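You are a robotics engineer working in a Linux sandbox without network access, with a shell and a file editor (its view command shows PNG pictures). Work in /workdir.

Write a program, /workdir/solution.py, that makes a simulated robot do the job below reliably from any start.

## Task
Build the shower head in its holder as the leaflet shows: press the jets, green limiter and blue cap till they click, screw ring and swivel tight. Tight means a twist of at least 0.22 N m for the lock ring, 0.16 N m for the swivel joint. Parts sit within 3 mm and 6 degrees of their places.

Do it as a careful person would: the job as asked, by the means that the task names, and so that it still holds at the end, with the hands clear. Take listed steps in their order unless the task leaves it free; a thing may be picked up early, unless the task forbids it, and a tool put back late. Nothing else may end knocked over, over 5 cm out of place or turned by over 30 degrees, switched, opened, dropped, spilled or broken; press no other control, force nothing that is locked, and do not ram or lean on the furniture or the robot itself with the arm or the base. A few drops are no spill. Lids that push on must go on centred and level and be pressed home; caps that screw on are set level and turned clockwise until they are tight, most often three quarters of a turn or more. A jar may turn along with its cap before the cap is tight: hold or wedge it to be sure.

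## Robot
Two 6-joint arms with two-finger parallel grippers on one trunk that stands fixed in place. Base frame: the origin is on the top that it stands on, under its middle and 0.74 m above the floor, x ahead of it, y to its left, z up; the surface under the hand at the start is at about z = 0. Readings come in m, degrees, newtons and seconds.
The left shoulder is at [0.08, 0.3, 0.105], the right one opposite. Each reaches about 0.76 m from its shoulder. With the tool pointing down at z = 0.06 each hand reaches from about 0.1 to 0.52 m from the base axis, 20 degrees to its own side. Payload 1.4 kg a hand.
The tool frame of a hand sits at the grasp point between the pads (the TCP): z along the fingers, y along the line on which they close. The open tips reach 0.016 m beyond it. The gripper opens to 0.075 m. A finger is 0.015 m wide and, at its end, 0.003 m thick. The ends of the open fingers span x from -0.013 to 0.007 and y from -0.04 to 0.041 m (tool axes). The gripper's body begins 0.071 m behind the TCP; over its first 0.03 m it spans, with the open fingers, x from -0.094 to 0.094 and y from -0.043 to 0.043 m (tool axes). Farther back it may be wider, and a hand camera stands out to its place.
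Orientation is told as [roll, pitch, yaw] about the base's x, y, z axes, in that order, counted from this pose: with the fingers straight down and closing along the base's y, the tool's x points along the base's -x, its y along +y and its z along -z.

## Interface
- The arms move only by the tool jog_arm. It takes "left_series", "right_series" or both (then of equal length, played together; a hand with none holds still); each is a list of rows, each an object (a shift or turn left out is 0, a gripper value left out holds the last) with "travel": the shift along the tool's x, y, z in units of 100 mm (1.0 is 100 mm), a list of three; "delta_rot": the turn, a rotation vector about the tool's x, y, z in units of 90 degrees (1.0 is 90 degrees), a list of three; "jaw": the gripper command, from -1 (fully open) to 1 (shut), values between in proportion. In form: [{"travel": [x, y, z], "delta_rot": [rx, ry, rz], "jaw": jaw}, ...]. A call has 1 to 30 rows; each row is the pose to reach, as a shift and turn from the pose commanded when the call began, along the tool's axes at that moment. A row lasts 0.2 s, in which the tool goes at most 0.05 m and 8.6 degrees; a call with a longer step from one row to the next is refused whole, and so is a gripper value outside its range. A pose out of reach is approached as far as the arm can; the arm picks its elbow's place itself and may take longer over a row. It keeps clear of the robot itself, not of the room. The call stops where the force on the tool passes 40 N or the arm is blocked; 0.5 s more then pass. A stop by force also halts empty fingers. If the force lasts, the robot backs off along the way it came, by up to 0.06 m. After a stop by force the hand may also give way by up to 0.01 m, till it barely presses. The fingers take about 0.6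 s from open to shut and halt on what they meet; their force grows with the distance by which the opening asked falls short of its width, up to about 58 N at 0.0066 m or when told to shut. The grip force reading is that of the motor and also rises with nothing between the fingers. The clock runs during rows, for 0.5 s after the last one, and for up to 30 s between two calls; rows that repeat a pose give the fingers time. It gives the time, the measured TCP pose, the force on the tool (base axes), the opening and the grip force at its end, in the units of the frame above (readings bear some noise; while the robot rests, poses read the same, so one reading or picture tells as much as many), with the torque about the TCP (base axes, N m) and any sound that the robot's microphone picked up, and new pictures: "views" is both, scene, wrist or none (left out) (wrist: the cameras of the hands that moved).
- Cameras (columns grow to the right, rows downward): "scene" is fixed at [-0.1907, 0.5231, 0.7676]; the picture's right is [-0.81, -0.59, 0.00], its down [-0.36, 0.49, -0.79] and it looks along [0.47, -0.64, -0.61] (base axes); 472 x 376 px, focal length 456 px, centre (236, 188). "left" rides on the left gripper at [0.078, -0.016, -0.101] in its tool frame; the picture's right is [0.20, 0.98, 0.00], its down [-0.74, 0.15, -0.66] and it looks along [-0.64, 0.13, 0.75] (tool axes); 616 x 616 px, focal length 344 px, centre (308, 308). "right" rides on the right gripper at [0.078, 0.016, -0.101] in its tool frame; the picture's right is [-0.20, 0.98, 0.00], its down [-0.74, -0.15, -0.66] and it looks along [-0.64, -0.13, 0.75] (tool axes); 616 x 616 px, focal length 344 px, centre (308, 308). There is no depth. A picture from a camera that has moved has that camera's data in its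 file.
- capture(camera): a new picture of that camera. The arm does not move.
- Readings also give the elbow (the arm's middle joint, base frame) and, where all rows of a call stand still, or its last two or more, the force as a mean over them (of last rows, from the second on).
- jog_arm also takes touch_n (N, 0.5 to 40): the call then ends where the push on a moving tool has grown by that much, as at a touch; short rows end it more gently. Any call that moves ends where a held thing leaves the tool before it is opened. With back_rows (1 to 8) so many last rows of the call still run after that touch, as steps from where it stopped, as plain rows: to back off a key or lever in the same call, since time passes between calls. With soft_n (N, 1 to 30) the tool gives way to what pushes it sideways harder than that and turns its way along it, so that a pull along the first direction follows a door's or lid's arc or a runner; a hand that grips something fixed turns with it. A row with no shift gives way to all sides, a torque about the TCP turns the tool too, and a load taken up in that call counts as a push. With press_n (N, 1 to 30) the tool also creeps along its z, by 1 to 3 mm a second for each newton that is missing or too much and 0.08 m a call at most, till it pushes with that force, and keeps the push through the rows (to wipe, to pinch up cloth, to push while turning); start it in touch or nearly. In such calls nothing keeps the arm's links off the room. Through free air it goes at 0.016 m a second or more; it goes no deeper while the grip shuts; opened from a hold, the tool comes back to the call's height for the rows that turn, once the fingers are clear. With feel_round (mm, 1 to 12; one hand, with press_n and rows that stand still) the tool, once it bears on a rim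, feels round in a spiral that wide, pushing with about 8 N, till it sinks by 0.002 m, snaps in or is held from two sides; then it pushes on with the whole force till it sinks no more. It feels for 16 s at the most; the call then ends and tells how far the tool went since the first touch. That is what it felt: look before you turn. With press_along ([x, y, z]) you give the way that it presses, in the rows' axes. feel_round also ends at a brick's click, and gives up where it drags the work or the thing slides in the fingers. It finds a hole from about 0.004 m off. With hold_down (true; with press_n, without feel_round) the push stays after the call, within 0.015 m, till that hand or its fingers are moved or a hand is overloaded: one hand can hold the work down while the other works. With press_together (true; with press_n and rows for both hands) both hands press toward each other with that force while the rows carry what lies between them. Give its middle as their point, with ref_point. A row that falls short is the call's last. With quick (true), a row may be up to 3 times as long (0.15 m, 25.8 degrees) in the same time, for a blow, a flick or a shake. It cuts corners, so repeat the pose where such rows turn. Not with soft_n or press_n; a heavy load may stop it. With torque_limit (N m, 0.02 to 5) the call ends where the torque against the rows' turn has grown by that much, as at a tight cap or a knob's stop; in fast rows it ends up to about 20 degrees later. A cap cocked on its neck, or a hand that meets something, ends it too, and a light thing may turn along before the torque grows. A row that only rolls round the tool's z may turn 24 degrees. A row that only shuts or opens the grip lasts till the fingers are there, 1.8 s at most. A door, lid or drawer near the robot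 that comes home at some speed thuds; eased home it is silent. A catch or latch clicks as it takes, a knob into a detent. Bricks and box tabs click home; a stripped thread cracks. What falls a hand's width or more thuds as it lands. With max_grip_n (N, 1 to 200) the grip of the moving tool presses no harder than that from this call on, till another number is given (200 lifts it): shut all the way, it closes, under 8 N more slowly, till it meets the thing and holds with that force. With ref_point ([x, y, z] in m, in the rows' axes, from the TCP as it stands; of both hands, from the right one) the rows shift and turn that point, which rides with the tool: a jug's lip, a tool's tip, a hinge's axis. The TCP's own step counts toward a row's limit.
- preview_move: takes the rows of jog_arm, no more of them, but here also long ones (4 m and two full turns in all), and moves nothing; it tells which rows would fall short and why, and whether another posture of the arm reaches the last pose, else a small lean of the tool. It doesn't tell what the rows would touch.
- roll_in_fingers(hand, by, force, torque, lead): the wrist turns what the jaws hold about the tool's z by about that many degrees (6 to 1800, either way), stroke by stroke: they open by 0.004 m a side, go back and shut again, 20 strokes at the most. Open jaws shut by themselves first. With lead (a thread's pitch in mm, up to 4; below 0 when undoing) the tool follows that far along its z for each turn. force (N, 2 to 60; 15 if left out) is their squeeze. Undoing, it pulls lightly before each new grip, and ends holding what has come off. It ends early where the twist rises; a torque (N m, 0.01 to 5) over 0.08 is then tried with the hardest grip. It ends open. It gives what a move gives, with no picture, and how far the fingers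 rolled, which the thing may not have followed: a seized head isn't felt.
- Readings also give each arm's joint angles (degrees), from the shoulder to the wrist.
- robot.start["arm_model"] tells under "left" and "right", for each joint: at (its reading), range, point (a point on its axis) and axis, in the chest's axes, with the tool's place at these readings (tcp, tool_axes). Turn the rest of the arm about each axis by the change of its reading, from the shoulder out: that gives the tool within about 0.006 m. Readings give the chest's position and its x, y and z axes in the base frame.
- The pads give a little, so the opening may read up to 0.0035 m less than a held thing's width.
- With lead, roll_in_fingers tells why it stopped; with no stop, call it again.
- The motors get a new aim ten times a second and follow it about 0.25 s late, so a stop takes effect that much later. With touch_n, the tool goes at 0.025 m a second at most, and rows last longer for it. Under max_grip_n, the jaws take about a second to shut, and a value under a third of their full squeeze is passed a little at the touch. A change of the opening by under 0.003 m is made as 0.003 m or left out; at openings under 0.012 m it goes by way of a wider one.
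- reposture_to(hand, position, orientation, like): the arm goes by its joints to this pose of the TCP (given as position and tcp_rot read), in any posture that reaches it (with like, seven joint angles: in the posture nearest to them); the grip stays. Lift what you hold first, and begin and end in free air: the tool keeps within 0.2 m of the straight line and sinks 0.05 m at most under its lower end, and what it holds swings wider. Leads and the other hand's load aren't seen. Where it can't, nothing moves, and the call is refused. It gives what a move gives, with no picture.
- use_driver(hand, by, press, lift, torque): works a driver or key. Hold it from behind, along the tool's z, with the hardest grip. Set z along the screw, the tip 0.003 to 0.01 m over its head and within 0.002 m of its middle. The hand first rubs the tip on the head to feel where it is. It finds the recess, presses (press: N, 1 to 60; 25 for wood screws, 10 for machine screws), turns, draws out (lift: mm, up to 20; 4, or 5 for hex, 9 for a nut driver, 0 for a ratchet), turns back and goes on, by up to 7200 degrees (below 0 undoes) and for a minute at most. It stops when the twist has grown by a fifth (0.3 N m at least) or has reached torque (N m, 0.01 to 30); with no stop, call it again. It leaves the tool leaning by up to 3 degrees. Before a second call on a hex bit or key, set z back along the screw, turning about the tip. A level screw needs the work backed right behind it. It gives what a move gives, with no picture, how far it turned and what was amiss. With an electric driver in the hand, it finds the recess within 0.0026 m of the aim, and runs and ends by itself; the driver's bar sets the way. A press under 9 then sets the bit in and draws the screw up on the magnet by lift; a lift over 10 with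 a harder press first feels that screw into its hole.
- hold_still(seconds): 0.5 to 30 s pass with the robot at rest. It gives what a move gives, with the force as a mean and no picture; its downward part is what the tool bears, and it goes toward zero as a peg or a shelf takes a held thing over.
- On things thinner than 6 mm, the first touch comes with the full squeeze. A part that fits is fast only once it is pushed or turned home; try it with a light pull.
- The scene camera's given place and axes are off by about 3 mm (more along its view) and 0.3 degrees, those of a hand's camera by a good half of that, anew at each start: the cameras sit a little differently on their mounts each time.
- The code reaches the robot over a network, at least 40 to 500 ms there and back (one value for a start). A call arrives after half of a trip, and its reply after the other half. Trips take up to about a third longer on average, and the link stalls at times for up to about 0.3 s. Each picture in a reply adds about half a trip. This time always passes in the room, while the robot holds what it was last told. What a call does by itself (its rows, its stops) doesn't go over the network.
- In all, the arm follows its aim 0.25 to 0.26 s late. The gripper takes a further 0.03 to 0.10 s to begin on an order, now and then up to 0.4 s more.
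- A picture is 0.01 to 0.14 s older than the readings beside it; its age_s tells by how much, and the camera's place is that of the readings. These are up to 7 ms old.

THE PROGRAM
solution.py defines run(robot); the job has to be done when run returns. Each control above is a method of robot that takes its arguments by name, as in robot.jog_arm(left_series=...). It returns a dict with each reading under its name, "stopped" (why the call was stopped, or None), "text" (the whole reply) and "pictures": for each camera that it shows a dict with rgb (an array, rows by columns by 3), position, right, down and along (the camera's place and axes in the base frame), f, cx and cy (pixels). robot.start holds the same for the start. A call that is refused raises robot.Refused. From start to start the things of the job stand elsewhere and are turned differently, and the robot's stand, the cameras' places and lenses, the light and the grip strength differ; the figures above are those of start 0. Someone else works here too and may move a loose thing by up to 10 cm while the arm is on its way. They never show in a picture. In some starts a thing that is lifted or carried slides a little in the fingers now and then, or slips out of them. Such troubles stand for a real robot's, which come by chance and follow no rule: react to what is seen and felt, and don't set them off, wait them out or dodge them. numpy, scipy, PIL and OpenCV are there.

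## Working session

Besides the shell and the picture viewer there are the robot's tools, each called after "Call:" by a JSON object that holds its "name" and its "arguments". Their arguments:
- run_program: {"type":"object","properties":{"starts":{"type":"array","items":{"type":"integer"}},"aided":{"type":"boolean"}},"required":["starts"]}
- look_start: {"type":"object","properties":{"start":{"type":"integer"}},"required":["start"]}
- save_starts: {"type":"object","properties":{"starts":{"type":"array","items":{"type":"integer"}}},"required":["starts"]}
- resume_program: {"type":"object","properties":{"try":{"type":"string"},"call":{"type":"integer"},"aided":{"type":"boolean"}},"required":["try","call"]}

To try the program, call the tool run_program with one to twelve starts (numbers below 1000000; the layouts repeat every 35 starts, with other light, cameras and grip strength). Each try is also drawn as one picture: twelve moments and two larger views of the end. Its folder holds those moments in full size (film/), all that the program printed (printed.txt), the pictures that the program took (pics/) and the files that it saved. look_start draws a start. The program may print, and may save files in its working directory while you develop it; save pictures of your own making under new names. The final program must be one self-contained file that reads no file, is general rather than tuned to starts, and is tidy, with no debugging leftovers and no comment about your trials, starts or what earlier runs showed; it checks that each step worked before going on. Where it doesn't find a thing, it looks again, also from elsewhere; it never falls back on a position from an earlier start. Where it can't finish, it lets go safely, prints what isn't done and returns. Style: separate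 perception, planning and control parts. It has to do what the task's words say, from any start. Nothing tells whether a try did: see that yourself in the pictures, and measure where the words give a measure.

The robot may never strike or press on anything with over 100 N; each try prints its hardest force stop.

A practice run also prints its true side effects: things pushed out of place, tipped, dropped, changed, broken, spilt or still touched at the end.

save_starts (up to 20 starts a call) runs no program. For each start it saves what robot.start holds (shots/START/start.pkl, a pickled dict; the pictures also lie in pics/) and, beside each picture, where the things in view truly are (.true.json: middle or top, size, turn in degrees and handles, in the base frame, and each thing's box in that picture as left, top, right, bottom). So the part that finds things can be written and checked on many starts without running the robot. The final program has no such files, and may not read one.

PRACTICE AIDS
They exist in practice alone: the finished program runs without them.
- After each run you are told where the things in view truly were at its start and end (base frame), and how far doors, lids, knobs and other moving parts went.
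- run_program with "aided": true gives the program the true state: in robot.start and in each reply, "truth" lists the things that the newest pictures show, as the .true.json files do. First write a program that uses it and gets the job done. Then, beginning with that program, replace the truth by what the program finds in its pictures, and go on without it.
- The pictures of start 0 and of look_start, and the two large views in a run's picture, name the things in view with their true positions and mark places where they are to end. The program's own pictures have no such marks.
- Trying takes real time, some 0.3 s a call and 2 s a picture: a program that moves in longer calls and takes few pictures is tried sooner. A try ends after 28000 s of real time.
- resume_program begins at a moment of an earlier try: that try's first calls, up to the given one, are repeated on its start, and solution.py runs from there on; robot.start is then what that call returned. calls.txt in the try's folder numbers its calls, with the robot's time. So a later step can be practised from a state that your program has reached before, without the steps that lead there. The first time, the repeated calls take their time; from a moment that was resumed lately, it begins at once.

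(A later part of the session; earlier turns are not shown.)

```bash
cd /workdir; cat src/j_fit.py src/k_job.py; cat dev/harness.py dev/lib.py dev/last.sh
```

```text
# =============================================================================
# Control: putting a part in
# =============================================================================

class Fitting:
    """One step of the leaflet, from the moment that a hand holds the part."""

    def __init__(self, hand, step):
        self.hand, self.step, self.scene = hand, step, hand.scene
        self.mark, self.entry, self.held = self.scene.holder @ self.scene.plate, None, None
        self.offset, self.yaw = np.zeros(3), 0.0

    def part_pose(self, height, turn=0.0):
        return stance(carry(self.mark, self.step.spot) + self.offset + UP * height, self.yaw + turn)

    def tool_pose(self, height, turn=0.0):
        return self.part_pose(height, turn) @ inverse(self.held)

    def foot(self):
        """Where the foot of the held part is, from the middle of its place at the level of the bench."""
        return (self.hand.pose @ self.held)[:3, 3] - carry(self.mark, self.step.spot)

    def sight_mark(self, picture):
        """Finds the plate, which has some play in the holder, by what the part is to be lined up with."""
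        holder = self.hand.calibrate(picture)
        seen_doubt = picture.doubt(self.scene.holder) if holder is None else 0
        holder = self.scene.holder if holder is None else holder
        body, at = self.step.guide
        screens = [screen for screen in self.hand.screens()[1:] if screen[0] is not body]
        guide = Estimate(body, holder @ self.scene.plate @ at, spread((0.6, 0.6, 0.1), (0.05, 0.05, 0.6)) + seen_doubt)
        guide.refine(picture, screens, 0.4)
        top = UP * max(self.step.mouth - at[2, 3], 0)
        place = carry(guide.pose, top) - UP * at[2, 3] - top
        self.mark = stance(place, bearing((guide.pose if body is PLATE else holder @ self.scene.plate)[:, 0]))
        if body is not SWIVEL.body:
            plate = inverse(stance(holder[:3, 3], bearing(holder[:, 0]))) @ self.mark
            self.scene.plate = between(self.scene.plate, stance(plate[:3, 3] * (1, 1, 0), bearing(plate[:, 0])), 0.6)

    def line_up(self):
        """Carries the part over its place and measures both."""
        hand, hover = self.hand, self.hand.planner.hover_height(self.step)
        for _ in range(3):
            self.held = hand.load.pose
            self.entry = hand.planner.entry(hand, self.step, self.held)
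            if not self.entry:
                raise Trouble(f"the {self.step.kind.name} can't be put in as it is held")
            self.yaw = self.entry.yaw
            hand.travel(hand.joints_for(self.tool_pose(hover)))
            picture = hand.picture()
            hand.watch_load(picture)
            self.sight_mark(picture)
            self.held = hand.load.pose
            if tilt_of(hand.pose @ self.held) < 4:
                break
        self.yaw += wrapped(bearing(self.mark[:, 0]) - bearing(self.scene.holder[:, 0]))

    def enter(self):
        """Dips the part at its place and around it till it passes the rim."""
        hand, step = self.hand, self.step
        depth = min(6 * MM, step.mouth - step.free + 2 * MM)
        rings = [radius * MM * out for radius, count in ((0, 3), (1.1, 6), (2.2, 10))
                 for out in spokes(np.arange(count) * math.tau / count)]
        hand.move_straight(self.tool_pose(step.mouth + 9 * MM))
        trailing = np.zeros(3)
        for aside in rings:
            self.offset = aside - trailing
            hand.glide_down(self.tool_pose(step.mouth - depth), depth + 5 * MM)
            foot = self.foot()
            if foot[2] < step.mouth - min(3.2 * MM, step.mouth - step.free - 1.2 * MM) or self.snapped():
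                self.offset = foot * (1, 1, 0)
                return
            trailing = trailing + 0.5 * (foot - aside) * (1, 1, 0)
        self.offset = np.zeros(3)
        raise Trouble(f"the {step.kind.name} doesn't go in")

    def lower(self):
        """Slides the part down as far as it goes freely."""
        hand, step = self.hand, self.step
        if self.foot()[2] > step.free + 6 * MM:
            hand.move_straight(self.tool_pose(step.free + 4 * MM))
        for depth, turn in ((2, 0), (4, 3), (4, -3), (6, 0)):
            if self.foot()[2] < step.free + 1.2 * MM:
                return
            hand.send(hand.aims_for([hand.joints_for(self.tool_pose(step.free - depth * MM, turn))] * 2))
        if self.foot()[2] > step.free + 2.5 * MM:
            raise Trouble(f"the {step.kind.name} sticks on its way down")

    def snapped(self):
        return any("snap" in sound or "click" in sound for sound in self.hand.sounds)

    def push(self, forces):
        """Pushes straight down, harder each time, till the part clicks."""
        hand = self.hand
        joints, point = hand.joints, carry(self.mark, self.step.spot) + UP * self.step.free
        for force in forces:
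            if self.snapped() or not hand.send([hand.pushing(joints, point, -UP * force)] * 2):
                break
        return self.snapped()

    def press_from_above(self):
        """Presses the part with the tips of the shut fingers."""
        hand, step = self.hand, self.step
        tool = self.tool_pose(step.free)
        corner = min((carry(tool, (x, 0, 16.3 * MM)) for x in (-5 * MM, 0, 5 * MM)), key=lambda point: point[2])
        tips = corner if tilt_of(tool) < 174 else carry(tool, (0, 0, 16.3 * MM))
        tool = shift(carry(self.mark, step.spot) + UP * (step.free + step.kind.height) - tips) @ tool
        hand.grip(0)
        hand.move_straight(shift(UP * 0.008) @ tool)
        hand.approach(shift(UP * 1.5 * MM) @ tool)
        hand.glide_down(shift(-UP * MM) @ tool, 0.004)
        self.push(range(12, 37, 4))
        hand.relax()
        hand.rise(0.03)
        hand.grip(opening_for(step.kind))

    def screw(self):
        """Turns the part clockwise, stroke by stroke, till it is tight."""
        hand, step, stroke = self.hand, self.step, self.entry.stroke
        height, total = self.foot()[2], 0.0
        while total < 2200:
            self.offset = self.foot() * (1, 1, 0)
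            turned, tight = self.turn(self.foot()[2], stroke)
            total += turned
            if tight:
                if self.foot()[2] > step.home + 2.5 * MM:
                    raise Trouble(f"the {step.kind.name} jams on its thread")
                return
            height, self.offset = max(height - PITCH * turned / 360, step.home), np.zeros(3)
            load = hand.load
            hand.let_go(step.kind.grip_width + 0.014)
            hand.follow([hand.joints_for(self.tool_pose(height + 3 * MM, -back)) for back in np.r_[turned:0:-10, 0]])
            hand.approach(self.tool_pose(height), 0.003)
            hand.shut_on(load)
        raise Trouble(f"the {step.kind.name} doesn't get tight")

    def turn(self, height, stroke):
        """One stroke under a light push; gives how far the hand turned and whether the part is tight."""
        hand = self.hand

        def aims(turns):
            goals = [hand.joints_for(self.tool_pose(height - PITCH * turn / 360, -turn)) for turn in turns]
            return [hand.pushing(aim, self.part_pose(height)[:3, 3], -3 * UP) for aim in hand.aims_for(goals)]

        def turned():
            return wrapped(self.yaw - bearing((hand.pose @ self.held)[:, 0]))

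        if hand.send(aims(range(5, stroke + 1, 5)), torque_limit=0.17):
            return turned(), False
        self.offset, twists = self.foot() * (1, 1, 0), []
        for turn in np.arange(turned() + 2, stroke + 6, 2):
            hand.send(aims([turn]) * 2)
            twists.append(hand.torque[2])
            if twists[-1] > self.step.twist + 0.23:
                return turned(), True
            if len(twists) > 5 and max(twists[-4:]) < 0.15:
                break
        return max(turned(), 10), len(twists) > 8 and np.median(twists[-8:]) > self.step.twist + 0.1

    def height_seen(self, picture):
        """How far above its home the picture shows the part, or None if it doesn't show it there."""
        self.sight_mark(picture)
        self.offset = np.zeros(3)
        pose = self.part_pose(self.step.home)
        part = Estimate(self.step.kind.body, pose, spread((0.7, 0.7, 2.5), (1, 1, 2)))
        return (part.pose - pose)[2, 3] if part.refine(picture, self.scene.screens()) else None

    def carry_out(self):
        hand, step = self.hand, self.step
        self.line_up()
        hand.sounds.clear()
        self.enter()
        self.lower()
        if step.fixing == "snap":
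            self.push(range(9, 25, 3))
        elif step.fixing == "screw":
            self.screw()
        hand.let_go(step.kind.grip_width + 0.016)
        self.offset = np.zeros(3)
        hand.rise(hand.planner.hover_height(step) - step.home + (0.01 if step.spot.any() else -0.01), look=True)
        if step.fixing == "snap" and not self.snapped():
            self.press_from_above()
        height = self.height_seen(hand.picture())
        if height is None or abs(height) > 2.5 * MM:
            raise Trouble(f"the {step.kind.name} isn't seen in its place")
        self.scene.built.append(Thing(step.kind, self.scene.holder @ self.scene.plate @ shift(step.spot + UP * step.home)))
# =============================================================================
# Control: the whole job
# =============================================================================

class Job:
    def __init__(self, robot):
        self.robot, self.scene, self.builder = robot, Scene(), None
        self.hands = [Hand(robot, side, self.scene) for side in ("right", "left")]
        self.planner = Planner(self.scene, self.hands)
        self.to_do = list(STEPS)
        for hand in self.hands:
            hand.planner = self.planner

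    def overview(self):
        return Picture(self.robot.capture(camera="scene")["pictures"]["scene"], "scene")

    def first_looks(self):
        """Pictures that can be had before anything is known, each with the hand that took it."""
        yield self.overview(), None
        yield Picture(self.robot.start["pictures"]["scene"], "scene"), None
        for swing in (20, 50, 0, 75, -25):
            for hand in self.hands:
                hand.follow([DRAWN_IN + (swing, 0, 0, 0, 0, 0)], look=True)
                yield hand.picture(), hand
            yield self.overview(), None

    def find_fixtures(self):
        scene, pictures = self.scene, []
        for picture, hand in self.first_looks():
            if scene.holder is None:
                scene.holder = find_holder(picture, scene.masks(picture))
            if not hand or (scene.holder is not None and hand.calibrate(picture) is not None):
                pictures.append(picture)
            if scene.holder is not None:
                leaflet = find_leaflet(pictures, [scene.masks(each) for each in pictures], scene.holder)
                if leaflet is not None:
                    return scene.settle(scene.holder, leaflet)
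        raise Trouble("the holder and the leaflet weren't found")

    def get_ready(self):
        for hand in self.hands:
            hand.draw_in()
        self.find_fixtures()
        for hand in self.hands:
            hand.parking = self.planner.parking(hand)
        self.builder = min(self.hands, key=lambda hand: length(self.scene.holder[:3, 3] - hand.linkage.root)
                           - 0.03 * hand.linkage.sign)
        self.use(self.builder)
        self.search(lambda: not self.unfound(), None, 10)

    def use(self, hand):
        """Clears the way for a hand and sees that it is calibrated."""
        for other in self.hands:
            if other is not hand:
                other.park()
        if len(hand.calibration.views) < 3:
            hand.get_bearings()
        return hand

    def unfound(self):
        kinds = [step.kind for step in self.to_do]
        return [kind for kind in KINDS if len(self.scene.of_kind(kind)) < kinds.count(kind)]

    def search(self, found, around, views):
        """Looks at those parts of the bench that haven't been seen, first near a place, till found() holds."""
        scene = self.scene
        weights = np.exp(-np.linalg.norm(scene.cells - scene.holder[:3, 3], axis=1) ** 2 / (2 * 0.22 ** 2))
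        if around is not None:
            weights += 30 * np.exp(-np.linalg.norm((scene.cells - around)[:, :2], axis=1) ** 2 / (2 * 0.075 ** 2))
        weights *= self.planner.space(STAND_BALLS).distances(scene.cells + UP * 0.005)[1:].min(0) > 0
        for count in range(views):
            if not found() and count % 4 == 1:
                scene.update(self.overview(), self.planner.robot_balls())
            if found():
                break
            wanted = weights.reshape(scene.unseen.shape) * (scene.unseen + 0.02)
            hand, joints = self.planner.search_view(wanted, self.builder)
            if hand:
                self.use(hand).opening = OPEN
                hand.travel(joints)
                hand.look()
        return found()

    def plan(self, step):
        """A grasp for a part of the step's kind, and the rest in which to set it down first, if it has to be."""
        things = sorted(self.scene.of_kind(step.kind), key=lambda thing: -thing.merit)
        for thing in things:
            grasp = self.planner.direct_grasp(self.builder, thing, step)
            if grasp:
                return grasp, None
        for thing in things:
            relay = self.planner.relay(self.builder, thing, step)
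            if relay:
                return relay
        for thing in things:
            self.scene.forget(thing)
        raise Trouble(f"no {step.kind.name} lies where it can be taken")

    def fetch(self, step):
        """Ends with the building hand holding a part for the step."""
        for _ in range(10):
            if not self.search(lambda: self.scene.of_kind(step.kind), None, 14):
                raise Trouble(f"no {step.kind.name} was found")
            grasp, rest = self.plan(step)
            hand = self.use(grasp.arm)
            thing, picture = hand.hover_over(grasp)
            if thing:
                hand.close_on(grasp, thing, picture)
                hand.lift()
                if rest is None:
                    return
                self.set_down(hand, rest, step)
        raise Trouble(f"the {step.kind.name} couldn't be brought to hand")

    def set_down(self, hand, rest, step):
        handy = self.planner.handy_for(self.builder, step)
        for _ in range(4):
            pose = (self.planner.set_down(hand, hand.held[0], hand.load.pose, rest, self.builder, handy))
            if pose is None:
                break
            hand.travel(hand.joints_for(shift(UP * 0.035) @ pose @ inverse(hand.load.pose)))
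            hand.watch_load(hand.look())
            gaps = self.planner.router(hand, hand.width, hand.load).gaps(hand.joints_for(pose @ inverse(hand.load.pose)))
            if gaps[1] > 4 * MM:
                return hand.put_down(pose)
        raise Trouble(f"no spot was found for the {step.kind.name}")

    def recover(self, trouble, step):
        """Brings the hands back to free air, empty, and looks for a part that has gone."""
        for hand in self.hands:
            if hand.pose[2, 3] < 0.2:
                hand.rise(HOVER)
            if hand.load:
                self.set_down(hand, step.kind.rests[0], step)
        if isinstance(trouble, Missing):
            self.scene.unseen[:] = True
            self.search(lambda: step.kind not in self.unfound(), trouble.thing.place, 8)

    def build(self):
        self.get_ready()
        while self.to_do:
            step, trouble = self.to_do[0], None
            for _ in range(7):
                try:
                    if trouble:
                        self.recover(trouble, step)
                    self.fetch(step)
                    Fitting(self.builder, step).carry_out()
                    break
                except Trouble as new_trouble:
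                    trouble = new_trouble
                    print(f"Trying again: {trouble}.")
            else:
                raise trouble
            self.to_do.pop(0)

    def finish(self):
        for hand in self.hands:
            hand.park()


def run(robot):
    job = Job(robot)
    try:
        job.build()
        print("The shower head is built.")
    except Trouble as trouble:
        print(f"Giving up: {trouble}. Not done: {', '.join(step.kind.name for step in job.to_do)}.")
    job.finish()
exec(open('/workdir/dev/lib.py').read())
def load_calls(run):
    f=open(glob.glob(f'/workdir/runs/{run}*')[0]+'/calls.pkl','rb'); out={}
    while True:
        try: n,name,kw,d=pickle.load(f)
        except (EOFError,pickle.UnpicklingError): return out
        out[n]=(name,kw,d)
def decode(d): return {**d,'pictures':{c:{**p,'rgb':cv2.imdecode(p['rgb'],1)} for c,p in d['pictures'].items()}}
def extra(r): return ' | '.join(l for l in r['text'].split('\n') if not l.startswith(('left_','right_','chest','clock','right joints allow','left joints allow','stops so far')))
KIND={'jet insert':JET,'water spreader':SPREADER,'back shell':SHELL,'lock ring':RING,'flow limiter':LIMITER,'swivel joint':SWIVEL,'grit filter':FILTER,'dust cap':CAP}
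def all_truth(start):
    seen={}
    for f in glob.glob(f'/workdir/shots/{start}/pics/*.true.json'):
        for t in json.load(open(f))['things']: seen[(t['name'],tuple(t['centre'][:2]))]=t
    return list(seen.values())
def survey_data(run):
    d=pickle.load(open(glob.glob(f'/workdir/runs/{run}*')[0]+'/meta.pkl','rb')); C=load_calls(run); cal=Calibration(Linkage('right'),d['cal'][0]); cal.adopt(*d['cal'][1:]); d['pics']=[]; d['calibration']=cal; d['start']=decode(C[0][2])
    for tag,side,n,q,w,tr in d['meta']:
        if side in C[n][2]['pictures']: p=HandPicture(decode(C[n][2])['pictures'][side],cal,q,w); p.tag,p.truth=tag,tr; d['pics'].append(p)
    return d
def pics(run,ns,crop=(150,100,470,420),sc=1.5,cols=3,cam=None,gamma=.7):
    C=load_calls(run); ims=[]
    for n in ns:
        for c,data in decode(C[n][2])['pictures'].items():
            if cam in (None,c): ims.append(draw(Picture(data,c),[],sc=sc,crop=crop,gamma=gamma,text=str(n)))
    tile(ims,cols)
"""dev loader: executes the source files into one namespace"""
import glob,pickle,sys,os,time,json
for _f in sorted(glob.glob('/workdir/src/*.py')): exec(compile(open(_f).read(),_f,'exec'))
np.set_printoptions(suppress=True,linewidth=200,precision=2)
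def draw(pic,items,sc=3,crop='auto',gamma=0.7,text=None,pad=12):
    im=cv2.resize((255*pic.rgb[:,:,::-1]**gamma).astype(np.uint8),None,fx=sc,fy=sc,interpolation=cv2.INTER_CUBIC); U=[]
    for it in items:
        t=Trace(pic,*it)
        if not t.count: continue
        off,cl=t.offsets(2); U.append(t.pixels)
        for uv,o,c in zip(t.pixels,off,cl):
            cv2.circle(im,tuple(np.rint(((uv+.5)*sc-.5)*4).astype(int)),5,(0,255,0) if abs(o)<.7 and c>.3 else (0,0,255),-1,cv2.LINE_AA,2)
    if isinstance(crop,str) and U:
        u=np.vstack(U); lo=np.maximum(u.min(0)-pad,0)*sc; hi=(u.max(0)+pad)*sc; im=im[int(lo[1]):int(hi[1]),int(lo[0]):int(hi[0])]
    elif crop is not None and not isinstance(crop,str): im=im[int(crop[1]*sc):int(crop[3]*sc),int(crop[0]*sc):int(crop[2]*sc)]
    im=np.ascontiguousarray(im[::-1,::-1] if pic.size[0]==616 else im)
    if text: cv2.putText(im,text,(4,18),0,0.6,(0,255,255),2)
    return im
def tile(ims,cols,size=None,name='a',texts=None):
    if size: ims=[cv2.resize(i,None,fx=size/max(i.shape[:2]),fy=size/max(i.shape[:2]),interpolation=cv2.INTER_AREA) for i in ims]
    if texts:
        for i,t in zip(ims,texts): cv2.putText(i,str(t),(4,14),0,0.5,(0,255,255),1,cv2.LINE_AA)
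    H=max(i.shape[0] for i in ims);W=max(i.shape[1] for i in ims)
    ims=[np.pad(i,((0,H-i.shape[0]),(0,W-i.shape[1]),(0,0))) for i in ims]
    while len(ims)%cols: ims.append(ims[0]*0)
    cv2.imwrite(f'/workdir/tmp/{name}.png',np.vstack([np.hstack(ims[i:i+cols]) for i in range(0,len(ims),cols)]))
def bundle(make,dims,free,obs,rounds=4,reach=2.5,dsd=1.0):
    """obs: list of (picture, pose, prior, screens); dims in mm"""
    dims=dict(dims); poses=[o[1] for o in obs]
    for it in range(rounds):
        body=make(dims); pert=[make({**dims,k:dims[k]+1e-4}) for k in free]; D=[]
        for (pic,T0,Pr,scr),T in zip(obs,poses):
            t=Trace(pic,body,T,scr); off,cl=t.offsets(reach); J=t.jacobian(); eye=inverse(T)[:3,3]; n=len(body.outline(eye).points); cols=[]
            for b in pert:
                P=b.outline(eye).points
                cols.append(((P[t.index]-t.own)*J[:,:3]).sum(1)/1e-4 if len(P)==n else np.zeros(t.count))
            D.append((off,cl,J,np.stack(cols,1),Pr,untwist(inverse(T0)@T)))
        xs=[np.zeros(6) for _ in obs]; d=np.zeros(len(free))
        for s in np.geomspace(reach*.7,.45,7):
            A=np.eye(len(free))/dsd**2; g=np.zeros(len(free)); keep=[]
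            for (off,cl,J,Jd,Pr,e),x in zip(D,xs):
                r=off-J@x-Jd@d; w=cl/(1+(r/s)**2)**2
                Hi=np.linalg.inv(J.T@(J*w[:,None])+Pr); B=J.T@(Jd*w[:,None]); gp=J.T@(w*off)-Pr@e
                A+=Jd.T@(Jd*w[:,None])-B.T@Hi@B; g+=Jd.T@(w*off)-B.T@Hi@gp; keep.append((Hi,B,gp))
            d=np.linalg.solve(A,g); xs=[Hi@(gp-B@d) for Hi,B,gp in keep]
        for k,dd in zip(free,d): dims[k]=float(dims[k]+dd)
        poses=[T@twist(x) for T,x in zip(poses,xs)]
    return dims,poses,dict(zip(free,np.sqrt(np.diag(np.linalg.inv(A))).round(2).tolist()))
def plot(series,W=520,H=270,title='',x=None):
    im=np.full((H,W,3),255,np.uint8); lo=min(np.min(s) for s in series); hi=max(np.max(s) for s in series)+1e-9
    step=10**math.floor(math.log10((hi-lo)/2.5)); step*=5 if (hi-lo)/step>20 else 2 if (hi-lo)/step>10 else 1
    Y_=lambda v:int(H-8-(v-lo)/(hi-lo)*(H-24))
    for v in np.arange(math.ceil(lo/step)*step,hi,step): cv2.line(im,(0,Y_(v)),(W,Y_(v)),(215,215,215)); cv2.putText(im,f'{v:.3g}',(0,Y_(v)),0,.35,(0,0,0),1,cv2.LINE_AA)
    for s,c in zip(series,[(200,0,0),(0,0,220),(0,150,0),(0,140,220),(150,0,150),(0,0,0)]):
        xs=np.arange(len(s)) if x is None else np.array(x); pts=[(int(30+(W-35)*(a-xs.min())/(np.ptp(xs)+1e-9)),Y_(v)) for a,v in zip(xs,s)]
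        cv2.polylines(im,[np.array(pts)],False,c,1,cv2.LINE_AA)
        for p in pts: cv2.circle(im,p,1,c,-1)
    cv2.putText(im,title,(W//2,12),0,.45,(0,0,0),1,cv2.LINE_AA); return im
cat $(ls -d /workdir/runs/* | tail -1)/log.txt | cut -c1-${1:-260}
```

```bash
cd /workdir; cat > dev/build.sh <<'EOF'
#!/bin/bash
# final single file
cd /workdir; first=1; : > solution.py
for f in src/*.py; do [ $first = 1 ] || printf '\n\n' >> solution.py; first=0; cat $f >> solution.py; done
python3 -m py_compile solution.py && wc -l solution.py; rm -rf __pycache__
EOF
cat > dev/stub.sh <<'EOF'
#!/bin/bash
echo "exec(open('/workdir/dev/trace.py').read())" > /workdir/solution.py
EOF
cat > dev/sum.sh <<'EOF'
#!/bin/bash
# summary of runs with the given prefix
for d in /workdir/runs/$1*; do echo "== $(basename $d): $(tail -1 $d/calls.txt | cut -c1-40)"; grep -E "Trying|Giving|Traceback|Error|is built|!!|^cpu" $d/log.txt | cut -c1-${2:-200}; done
EOF
chmod +x dev/*.sh; dev/build.sh
```

```text
2026 solution.py
```

Call:
{"name": "run_program", "arguments": {"starts": [0]}}

```text
start 0: the program ran to its end; ended at 550 s after 212 calls; force stops 0; side effects: none; picture: runs/028_start0/film.png
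truly, at the start (base frame, m): water spreader middle [0.205, 0.003, 0.007], turned -6.0 degrees; back shell middle [0.333, -0.458, 0.024], turned -99.0 degrees; grit filter middle [0.276, -0.101, 0.011], turned -126.0 degrees; jet insert middle [0.138, -0.223, 0.01], turned -20.0 degrees; jet insert middle [0.398, 0.168, 0.01], turned -61.0 degrees; jet insert middle [0.158, -0.088, 0.01], turned 179.0 degrees; jet insert middle [0.18, -0.166, 0.01], turned 125.0 degrees; lock ring middle [0.462, -0.468, 0.006], turned -149.0 degrees; flow limiter middle [0.236, -0.438, 0.008], turned 113.0 degrees; dust cap middle [0.377, -0.01, 0.009], turned 96.0 degrees; shower face plate middle [0.31, -0.258, 0.053], turned -90.0 degrees; leaflet middle [0.578, -0.191, 0.133], turned -94.0 degrees
truly, at the end (base frame, m): water spreader middle [0.205, 0.003, 0.007], turned -6.0 degrees; back shell middle [0.333, -0.458, 0.024], turned -99.0 degrees; grit filter middle [0.276, -0.101, 0.011], turned -126.0 degrees; jet insert middle [0.343, -0.224, 0.023], turned 1.0 degrees; jet insert middle [0.343, -0.292, 0.023], turned -162.0 degrees; jet insert middle [0.275, -0.224, 0.023], turned -164.0 degrees; jet insert middle [0.275, -0.292, 0.023], turned -12.0 degrees; lock ring middle [0.462, -0.468, 0.006], turned -149.0 degrees; flow limiter middle [0.236, -0.438, 0.008], turned 113.0 degrees; swivel joint middle [0.17, -0.501, 0.016], turned -4.0 degrees; shower face plate middle [0.309, -0.258, 0.053], turned -90.0 degrees
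Trying again: the jet isn't seen in its place.
Trying again: no jet was found.
Trying again: no jet was found.
Trying again: no jet was found.
Trying again: no jet was found.
Trying again: no jet was found.
Trying again: no jet was found.
Giving up: no jet was found. Not done: jet, spreader, shell, lock ring, limiter, swivel, filter, cap.
```

```bash
cd /workdir; dev/stub.sh
```

```text
(no output)
```

Call:
{"name": "run_program", "arguments": {"starts": [0,1,2,3], "aided": true}}

```text
start 0: the program ran to its end; ended at 576 s after 219 calls; force stops 0; side effects: none; picture: runs/029_start0/film.png
truly, at the start (base frame, m): water spreader middle [0.205, 0.003, 0.007], turned -6.0 degrees; back shell middle [0.333, -0.458, 0.024], turned -99.0 degrees; grit filter middle [0.276, -0.101, 0.011], turned -126.0 degrees; jet insert middle [0.138, -0.223, 0.01], turned -20.0 degrees; jet insert middle [0.398, 0.168, 0.01], turned -61.0 degrees; jet insert middle [0.158, -0.088, 0.01], turned 179.0 degrees; jet insert middle [0.18, -0.166, 0.01], turned 125.0 degrees; lock ring middle [0.462, -0.468, 0.006], turned -149.0 degrees; flow limiter middle [0.236, -0.438, 0.008], turned 113.0 degrees; dust cap middle [0.377, -0.01, 0.009], turned 96.0 degrees; shower face plate middle [0.31, -0.258, 0.053], turned -90.0 degrees; leaflet middle [0.578, -0.191, 0.133], turned -94.0 degrees
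truly, at the end (base frame, m): water spreader middle [0.205, 0.003, 0.007], turned -6.0 degrees; back shell middle [0.333, -0.458, 0.024], turned -99.0 degrees; jet insert middle [0.343, -0.224, 0.023], turned 0.0 degrees; jet insert middle [0.343, -0.292, 0.023], turned -162.0 degrees; jet insert middle [0.275, -0.224, 0.023], turned -164.0 degrees; jet insert middle [0.275, -0.292, 0.023], turned -23.0 degrees; lock ring middle [0.462, -0.468, 0.006], turned -149.0 degrees; flow limiter middle [0.236, -0.438, 0.008], turned 113.0 degrees; swivel joint middle [0.17, -0.501, 0.016], turned -4.0 degrees; shower face plate middle [0.309, -0.258, 0.053], turned -90.0 degrees

start 1: the program ran to its end; ended at 918 s after 422 calls; force stops 0; side effects: none; picture: runs/029_start1/film.png
truly, at the start (base frame, m): water spreader middle [0.408, 0.056, 0.007], turned -57.0 degrees; back shell middle [0.445, -0.277, 0.024], turned 91.0 degrees; grit filter middle [0.386, 0.318, 0.011], turned 23.0 degrees; jet insert middle [0.565, 0.233, 0.01], turned 103.0 degrees; jet insert middle [0.476, -0.106, 0.01], turned -128.0 degrees; jet insert middle [0.224, -0.163, 0.01], turned 57.0 degrees; jet insert middle [0.278, 0.178, 0.01], turned 101.0 degrees; lock ring middle [0.327, -0.332, 0.006], turned -41.0 degrees; flow limiter middle [0.493, -0.386, 0.008], turned 14.0 degrees; swivel joint middle [0.235, -0.236, 0.016], turned -48.0 degrees; dust cap middle [0.31, 0.079, 0.009], turned 54.0 degrees; shower face plate middle [0.36, -0.108, 0.053], turned -90.0 degrees; leaflet middle [0.637, -0.086, 0.133], turned -86.0 degrees
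truly, at the end (base frame, m): back shell middle [0.359, -0.109, 0.044], turned 89.0 degrees; grit filter middle [0.36, -0.108, 0.137], turned -124.0 degrees; lock ring middle [0.36, -0.108, 0.074], turned 55.0 degrees; swivel joint middle [0.36, -0.108, 0.111], turned -99.0 degrees; dust cap middle [0.36, -0.108, 0.142], turned 23.0 degrees; shower face plate middle [0.36, -0.108, 0.053], turned -91.0 degrees

start 2: the program ran to its end; ended at 591 s after 233 calls; force stops 0; side effects: none; picture: runs/029_start2/film.png
truly, at the start (base frame, m): water spreader middle [0.357, -0.038, 0.007], turned -156.0 degrees; back shell middle [0.265, -0.424, 0.024], turned -91.0 degrees; jet insert middle [0.41, 0.159, 0.01], turned -34.0 degrees; jet insert middle [0.249, 0.055, 0.01], turned 94.0 degrees; jet insert middle [0.143, -0.239, 0.01], turned 173.0 degrees; jet insert middle [0.317, 0.063, 0.01], turned -159.0 degrees; swivel joint middle [0.144, -0.477, 0.016], turned -178.0 degrees; dust cap middle [0.234, -0.02, 0.009], turned 103.0 degrees; shower face plate middle [0.31, -0.208, 0.053], turned -90.0 degrees; leaflet middle [0.599, -0.227, 0.133], turned -91.0 degrees
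truly, at the end (base frame, m): water spreader middle [0.357, -0.038, 0.007], turned -156.0 degrees; back shell middle [0.265, -0.424, 0.024], turned -91.0 degrees; jet insert middle [0.343, -0.242, 0.023], turned -126.0 degrees; jet insert middle [0.275, -0.174, 0.023], turned 111.0 degrees; jet insert middle [0.343, -0.174, 0.023], turned -145.0 degrees; jet insert middle [0.276, -0.242, 0.024], turned 180.0 degrees; lock ring middle [0.22, -0.316, 0.006], turned -164.0 degrees; flow limiter middle [0.398, -0.549, 0.008], turned -100.0 degrees; swivel joint middle [0.144, -0.477, 0.016], turned -178.0 degrees; dust cap middle [0.234, -0.02, 0.009], turned 103.0 degrees; shower face plate middle [0.309, -0.208, 0.053], turned -90.0 degrees

start 3: the program ran to its end; ended at 1302 s after 716 calls; force stops 0; side effects: none; picture: runs/029_start3/film.png
truly, at the start (base frame, m): water spreader middle [0.411, 0.146, 0.007], turned -79.0 degrees; back shell middle [0.41, -0.331, 0.024], turned -108.0 degrees; grit filter middle [0.478, -0.132, 0.011], turned -86.0 degrees; jet insert middle [0.355, 0.258, 0.01], turned -164.0 degrees; jet insert middle [0.213, 0.064, 0.01], turned -4.0 degrees; jet insert middle [0.22, 0.169, 0.01], turned -46.0 degrees; jet insert middle [0.268, 0.045, 0.01], turned -104.0 degrees; lock ring middle [0.154, -0.348, 0.006], turned 66.0 degrees; flow limiter middle [0.24, -0.136, 0.008], turned 118.0 degrees; swivel joint middle [0.379, -0.467, 0.016], turned 53.0 degrees; dust cap middle [0.35, 0.049, 0.009], turned -33.0 degrees; shower face plate middle [0.36, -0.108, 0.053], turned -90.0 degrees; leaflet middle [0.64, -0.061, 0.133], turned -85.0 degrees
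truly, at the end (base frame, m): water spreader middle [0.36, -0.109, 0.041], turned -99.0 degrees; back shell middle [0.36, -0.109, 0.044], turned -91.0 degrees; jet insert middle [0.393, -0.143, 0.023], turned -135.0 degrees; lock ring middle [0.36, -0.108, 0.074], turned -90.0 degrees; swivel joint middle [0.36, -0.108, 0.111], turned -100.0 degrees; dust cap middle [0.36, -0.108, 0.142], turned -68.0 degrees; shower face plate middle [0.36, -0.108, 0.053], turned -91.0 degrees
```

```bash
cd /workdir; dev/sum.sh 029; head -50 runs/029_start0/log.txt | cut -c1-260
```

```text
== 029_start0: 219 575.5 s jog_arm
      #38 !! heard: snap
      #56 !! heard: snap
      #75 !! heard: snap
      #102 !! heard: snap
Trying again: the jet isn't seen in its place.
      #121 !! right hand out of reach, approached as far as the arm can: row 12 (row 12: the arm would meet the robot's body; short by 0.021 m and 3.0 degrees)
Trying again: the right arm was stopped on its way.
Trying again: no jet was found.
Trying again: no jet was found.
Trying again: no jet was found.
Trying again: no jet was found.
Trying again: no jet was found.
Giving up: no jet was found. Not done: jet, spreader, shell, lock ring, limiter, swivel, filter, cap.
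cpu 101
== 029_start1: 422 917.5 s jog_arm
      #28 !! heard: snap
      #46 !! heard: snap
      #66 !! heard: snap
      #110 !! heard: snap
      #229 !! stopped in row 3 (right hand): the torque grew by the amount asked; the commanded pose is now the measured one
      #262 !! heard: snap
      #362 !! stopped in row 16 (right hand): the torque grew by the amount asked; the commanded pose is now the measured one
      #418 !! heard: snap
The shower head is built.
cpu 45
== 029_start2: 233 591.4 s jog_arm
      #33 !! heard: snap
      #55 !! heard: snap
      #76 !! right hand out of reach, approached as far as the arm can: row 1 (row 1: the arm would meet the robot's body; short by 0.011 m and 2.0 degrees)
      #85 !! right hand out of reach, approached as far as the arm can: row 1 (row 1: the arm would meet the robot's body; short by 0.012 m and 3.0 degrees)
      #91 !! right hand out of reach, approached as far as the arm can: row 14 (row 14: joint 4 at its end (1 is at the shoulder); short by 0.027 m and 4.0 degrees)
Trying again: the right arm was stopped on its way.
      #125 !! heard: snap
Trying again: the jet isn't seen in its place.
Trying again: no jet was found.
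Trying again: no jet was found.
Trying again: no jet was found.
Trying again: no jet was found.
Trying again: no jet was found.
Giving up: no jet was found. Not done: jet, spreader, shell, lock ring, limiter, swivel, filter, cap.
cpu 96
== 029_start3: 716 1302.3 s jog_arm
      #37 !! heard: snap
      #57 !! heard: snap
      #76 !! heard: snap
Trying again: the jet wasn't gripped as planned.
      #123 !! heard: snap
      #455 !! stopped in row 3 (right hand): the torque grew by the amount asked; the commanded pose is now the measured one
      #470 !! stopped in row 3 (right hand): the torque grew by the amount asked; the commanded pose is now the measured one
      #492 !! stopped in row 2 (right hand): the torque grew by the amount asked; the commanded pose is now the measured one
      #518 !! heard: snap
      #629 !! stopped in row 17 (right hand): the torque grew by the amount asked; the commanded pose is now the measured one
Trying again: the filter isn't where it was seen.
Trying again: the filter isn't where it was seen.
Trying again: the filter isn't where it was seen.
Trying again: the filter isn't where it was seen.
      #712 !! heard: snap
The shower head is built.
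cpu 45
#7 settle holder (311 -251) 0.1 leaflet (278 56 0)
#13 get_bearings right views 5 off (-0.0 0.1 -0.1 -0.1 -1.1 -2.7) loose 10 [3s]
#14 search True she(23 -198 24)41 swi(-140 -244 16)28 lim(-74 -180 8)18 loc(153 -210 6)33 fil(-34 158 10)19 jet(-171 36 10)37 jet(-129 93 10)26 jet(-151 171 9)20 jet(94 430 10)16 spr(-105 262 9)89 cap(70 249 9)43
#14 plan jet (-171 36 10) tilt0 0 by right tilt -10 ease 26.8 direct
#20 close_on (-3.9 0.0 28.9) ax(10.0 -0.0) q0.93/62 w 0.0204
#21   load (-4.8 0.1 28.4) ax(9.8 0.1) d(-0.9 0.1 -0.6) 0.3deg q0.93/34 0.96 w 0.0203
#22   load (-4.8 0.2 28.3) ax(9.7 0.1) d(-0.0 0.0 -0.1) 0.1deg q0.87/34 0.90 w 0.0203
#22 line_up yaw 9 stroke 0 ease 27.8 holder q0.85/293 guide q0.84/196 mark (-0.1 0.3 0.2) plate (0.0 0.0) 0.0
#33 enter (0.4 0.5 -1.4) (0.5 -0.4 -1.4) (-0.0 -0.3 -1.1) (1.7 0.6 -1.7) (-0.1 0.8 -1.1) (0.1 0.9 -1.3) (-1.3 0.6 -0.8) (-0.2 -1.0 -0.9) (0.3 -1.3 -1.2) (1.1 -0.0 -5.7)
      #38 !! heard: snap
#38 push True F [-1.6, 1.1, 17.5] (2.7 2.0 -2.3)
#41 height_seen jet 0.3 q0.84/40 T(33 27 23)/0
#41 plan jet (-152 170 10) tilt0 0 by right tilt 0 ease 27.9 direct
#47 close_on (-0.1 0.0 28.1) ax(0.3 -0.0) q0.85/72 w 0.0202
#48   load (0.0 0.2 28.0) ax(0.4 0.1) d(0.2 0.2 -0.1) 0.1deg q0.97/40 0.97 w 0.0202
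#49   load (0.1 0.3 27.8) ax(0.5 0.1) d(0.1 0.1 -0.2) 0.1deg q0.83/40 0.83 w 0.0202
#49 line_up yaw 79 stroke 0 ease 26.0 holder q0.86/250 guide q0.88/193 mark (0.3 0.5 -0.3) plate (-0.0 0.0) 0.1
#52 enter (-0.6 -0.1 -1.4) (-0.4 0.6 -5.9)
      #56 !! heard: snap
#56 push True F [-1.7, 0.2, 14.6] (-0.9 1.3 -1.1)
#59 height_seen jet 0.3 q0.83/40 T(-35 27 23)/0
#59 plan jet (-130 95 10) tilt0 0 by right tilt 0 ease 27.9 direct
#65 close_on (-0.7 -0.0 28.3) ax(0.3 0.0) q0.86/71 w 0.0203
#66   load (-1.2 0.1 27.6) ax(0.1 0.1) d(-0.5 0.1 -0.7) 0.2deg q0.97/41 0.97 w 0.0203
#67   load (-1.0 0.1 27.3) ax(0.2 0.0) d(0.2 -0.1 -0.3) 0.1deg q0.80/41 0.82 w 0.0203
#67 line_up yaw -111 stroke 0 ease 24.8 holder q0.72/213 guide q0.80/160 mark (0.2 -0.2 -0.3) plate (-0.0 -0.0) -0.0
#71 enter (-0.4 -2.5 -0.5) (-0.6 -0.1 -1.4) (-0.4 -0.5 -6.3)
      #75 !! heard: snap
#75 push True F [-1.2, 1.3, 16.9] (-1.0 -0.9 -1.0)
#78 height_seen jet 0.3 q0.88/42 T(-35 -41 23)/0
#78 plan jet (94 430 10) tilt0 0 by right tilt 38 ease 27.6 direct
#79 hover_over REPLAN
#79 plan jet (87 425 10) tilt0 0 by right tilt 30 ease 24.5 direct
#90 close_on (9.1 -0.0 27.9) ax(-28.2 0.0) q0.88/87 w 0.0203
#91   load (9.1 0.1 28.0) ax(-28.0 0.3) d(-0.1 0.1 0.1) 0.3deg q0.98/53 0.98 w 0.0203
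#92   load (9.1 0.1 28.0) ax(-28.0 0.3) d(0.0 0.0 0.0) 0.0deg q0.00/0 0.00 w 0.0203
#92 line_up yaw -51 stroke 0 ease 24.9 holder q0.68/146 guide q0.87/104 mark (-0.5 0.0 -0.5) plate (0.0 0.0) -0.1
#94 enter (0.6 -0.4 -6.0)
#100 push False F [2.3, -2.4, 20.7] (-4.2 0.7 -4.6)
      #102 !! heard: snap
#103 height_seen jet None q0.00/3 T(32 -41 23)/0
Trying again: the jet isn't seen in its place.
#114 get_bearings left views 5 off (-0.0 -0.8 -0.4 -1.6 1.2 3.1) loose 7
      #121 !! right hand out of reach, approached as far as the arm can: row 12 (row 12: the arm would meet the robot's body; short by 0.021 m and 3.0 degrees)
Trying again: the right arm was stopped on its way.
Trying again: no jet was found.
Trying again: no jet was found.
Trying again: no jet was found.
Trying again: no jet was found.
Trying again: no jet was found.
```

```bash
cd /workdir; head -52 runs/029_start2/log.txt | cut -c1-260
```

```text
#7 settle holder (308 -212) -0.2 leaflet (294 -16 0)
#13 get_bearings right views 5 off (0.0 -0.0 0.2 0.6 0.5 -3.8) loose 10 [4s]
#14 search True lim(88 -339 8)9 swi(-167 -270 16)9 she(-46 -215 24)55 spr(48 170 7)63 loc(-90 -109 6)32 cap(-76 188 8)43 jet(-166 -31 10)42 fil(-133 34 11)15 jet(-60 265 10)34 jet(9 273 10)29 jet(105 371 9)18
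#14 plan jet (-166 -31 10) tilt0 0 by right tilt -10 ease 21.0 direct
#20 close_on (-2.8 -0.0 28.6) ax(9.8 0.0) q0.89/61 w 0.0203
#21   load (-3.4 0.0 28.4) ax(9.8 -0.0) d(-0.5 0.0 -0.1) 0.1deg q0.95/31 0.95 w 0.0203
#22   load (-3.3 0.1 28.5) ax(9.8 0.0) d(0.1 0.1 0.1) 0.1deg q0.78/31 0.80 w 0.0203
#22 line_up yaw 10 stroke 0 ease 27.9 holder q0.78/272 guide q0.77/184 mark (0.0 0.9 0.1) plate (0.1 0.0) 0.0
#28 enter (0.1 5.0 -1.4) (0.2 3.2 -1.4) (-0.3 1.3 -2.0) (1.0 0.6 -3.2) (0.2 0.8 -3.3)
      #33 !! heard: snap
#33 push True F [-1.6, -2.0, 14.1] (1.8 2.5 -3.2)
#36 height_seen jet 0.0 q0.81/42 T(35 38 23)/0
#36 plan jet (-60 265 10) tilt0 0 by right tilt 0 ease 27.2 direct
#44 close_on (0.7 0.0 28.5) ax(-0.2 -0.0) q0.76/70 w 0.0203
#45   load (0.4 0.2 28.9) ax(-0.4 0.1) d(-0.3 0.2 0.3) 0.2deg q0.95/44 0.95 w 0.0203
#46   load (0.4 0.3 29.1) ax(-0.4 0.1) d(-0.1 0.1 0.2) 0.0deg q0.61/43 0.67 w 0.0203
#46 line_up yaw 70 stroke 0 ease 26.4 holder q0.71/245 guide q0.80/186 mark (0.3 0.4 -0.3) plate (0.0 0.0) 0.0
#49 enter (-0.3 3.7 -1.3) (-0.7 1.8 -4.2)
      #55 !! heard: snap
#55 push True F [-0.6, -0.6, 18.0] (-0.9 1.9 -2.2)
#58 height_seen jet 0.3 q0.73/40 T(-33 37 23)/0
#58 plan jet (8 274 9) tilt0 0 by right tilt 30 ease 27.7 direct
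#66 close_on (9.8 0.0 27.4) ax(-28.8 -0.0) q0.77/89 w 0.0203
#67   load (8.3 -0.1 27.1) ax(-28.9 0.3) d(-1.4 -0.1 -0.3) 0.3deg q0.96/50 0.97 w 0.0203
#68   load (8.2 -0.0 27.0) ax(-26.9 0.7) d(-0.1 0.1 -0.1) 2.3deg q0.77/50 0.89 w 0.0203
#68 line_up yaw 20 stroke 0 ease 26.1 holder q0.69/277 guide q0.76/191 mark (-0.9 1.2 0.1) plate (0.0 0.1) 0.1
#73 enter (1.9 3.1 -1.0) (0.1 1.4 -1.2) (0.3 0.7 -1.4) (1.4 0.9 -4.6)
      #76 !! right hand out of reach, approached as far as the arm can: row 1 (row 1: the arm would meet the robot's body; short by 0.011 m and 2.0 degrees)
#77 push False F [-2.7, -0.1, 1.3] (2.5 -1.4 0.4)
      #85 !! right hand out of reach, approached as far as the arm can: row 1 (row 1: the arm would meet the robot's body; short by 0.012 m and 3.0 degrees)
#86 push False F [-0.8, 0.2, 2.5] (1.9 -0.3 11.3)
#90 height_seen jet 1.0 q0.74/71 T(-32 -31 24)/0
#90 plan jet (100 368 9) tilt0 0 by right tilt 30 ease 24.2 direct
      #91 !! right hand out of reach, approached as far as the arm can: row 14 (row 14: joint 4 at its end (1 is at the shoulder); short by 0.027 m and 4.0 degrees)
Trying again: the right arm was stopped on its way.
#92 plan jet (100 368 9) tilt0 0 by right tilt 30 ease 24.2 direct
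#102 close_on (9.7 -0.0 27.9) ax(-28.3 0.0) q0.84/87 w 0.0203
#103   load (8.6 0.0 27.5) ax(-28.0 0.0) d(-1.1 0.0 -0.4) 0.3deg q0.94/53 0.97 w 0.0203
#104   load (8.6 0.0 27.5) ax(-28.0 0.0) d(0.0 0.0 0.0) 0.0deg q0.00/0 0.00 w 0.0203
#104 line_up yaw -60 stroke 0 ease 24.4 holder q0.61/147 guide q0.80/104 mark (0.4 -0.4 -0.2) plate (-0.0 0.1) 0.0
#108 enter (-0.1 0.2 -1.5) (-0.5 -0.5 -1.6) (1.5 -1.3 -5.8)
#114 push False F [1.4, 1.0, 21.5] (-3.1 -2.3 -3.7)
      #125 !! heard: snap
#125 push True F [0.7, 0.8, 17.3] (0.0 -1.9 7.4)
#129 height_seen jet None q0.00/0 T(35 -30 23)/0
Trying again: the jet isn't seen in its place.
#149 get_bearings left views 5 off (0.0 0.3 0.2 -2.3 -0.9 -1.4) loose 7 [4s]
Trying again: no jet was found.
Trying again: no jet was found.
Trying again: no jet was found.
Trying again: no jet was found.
Trying again: no jet was found.
```

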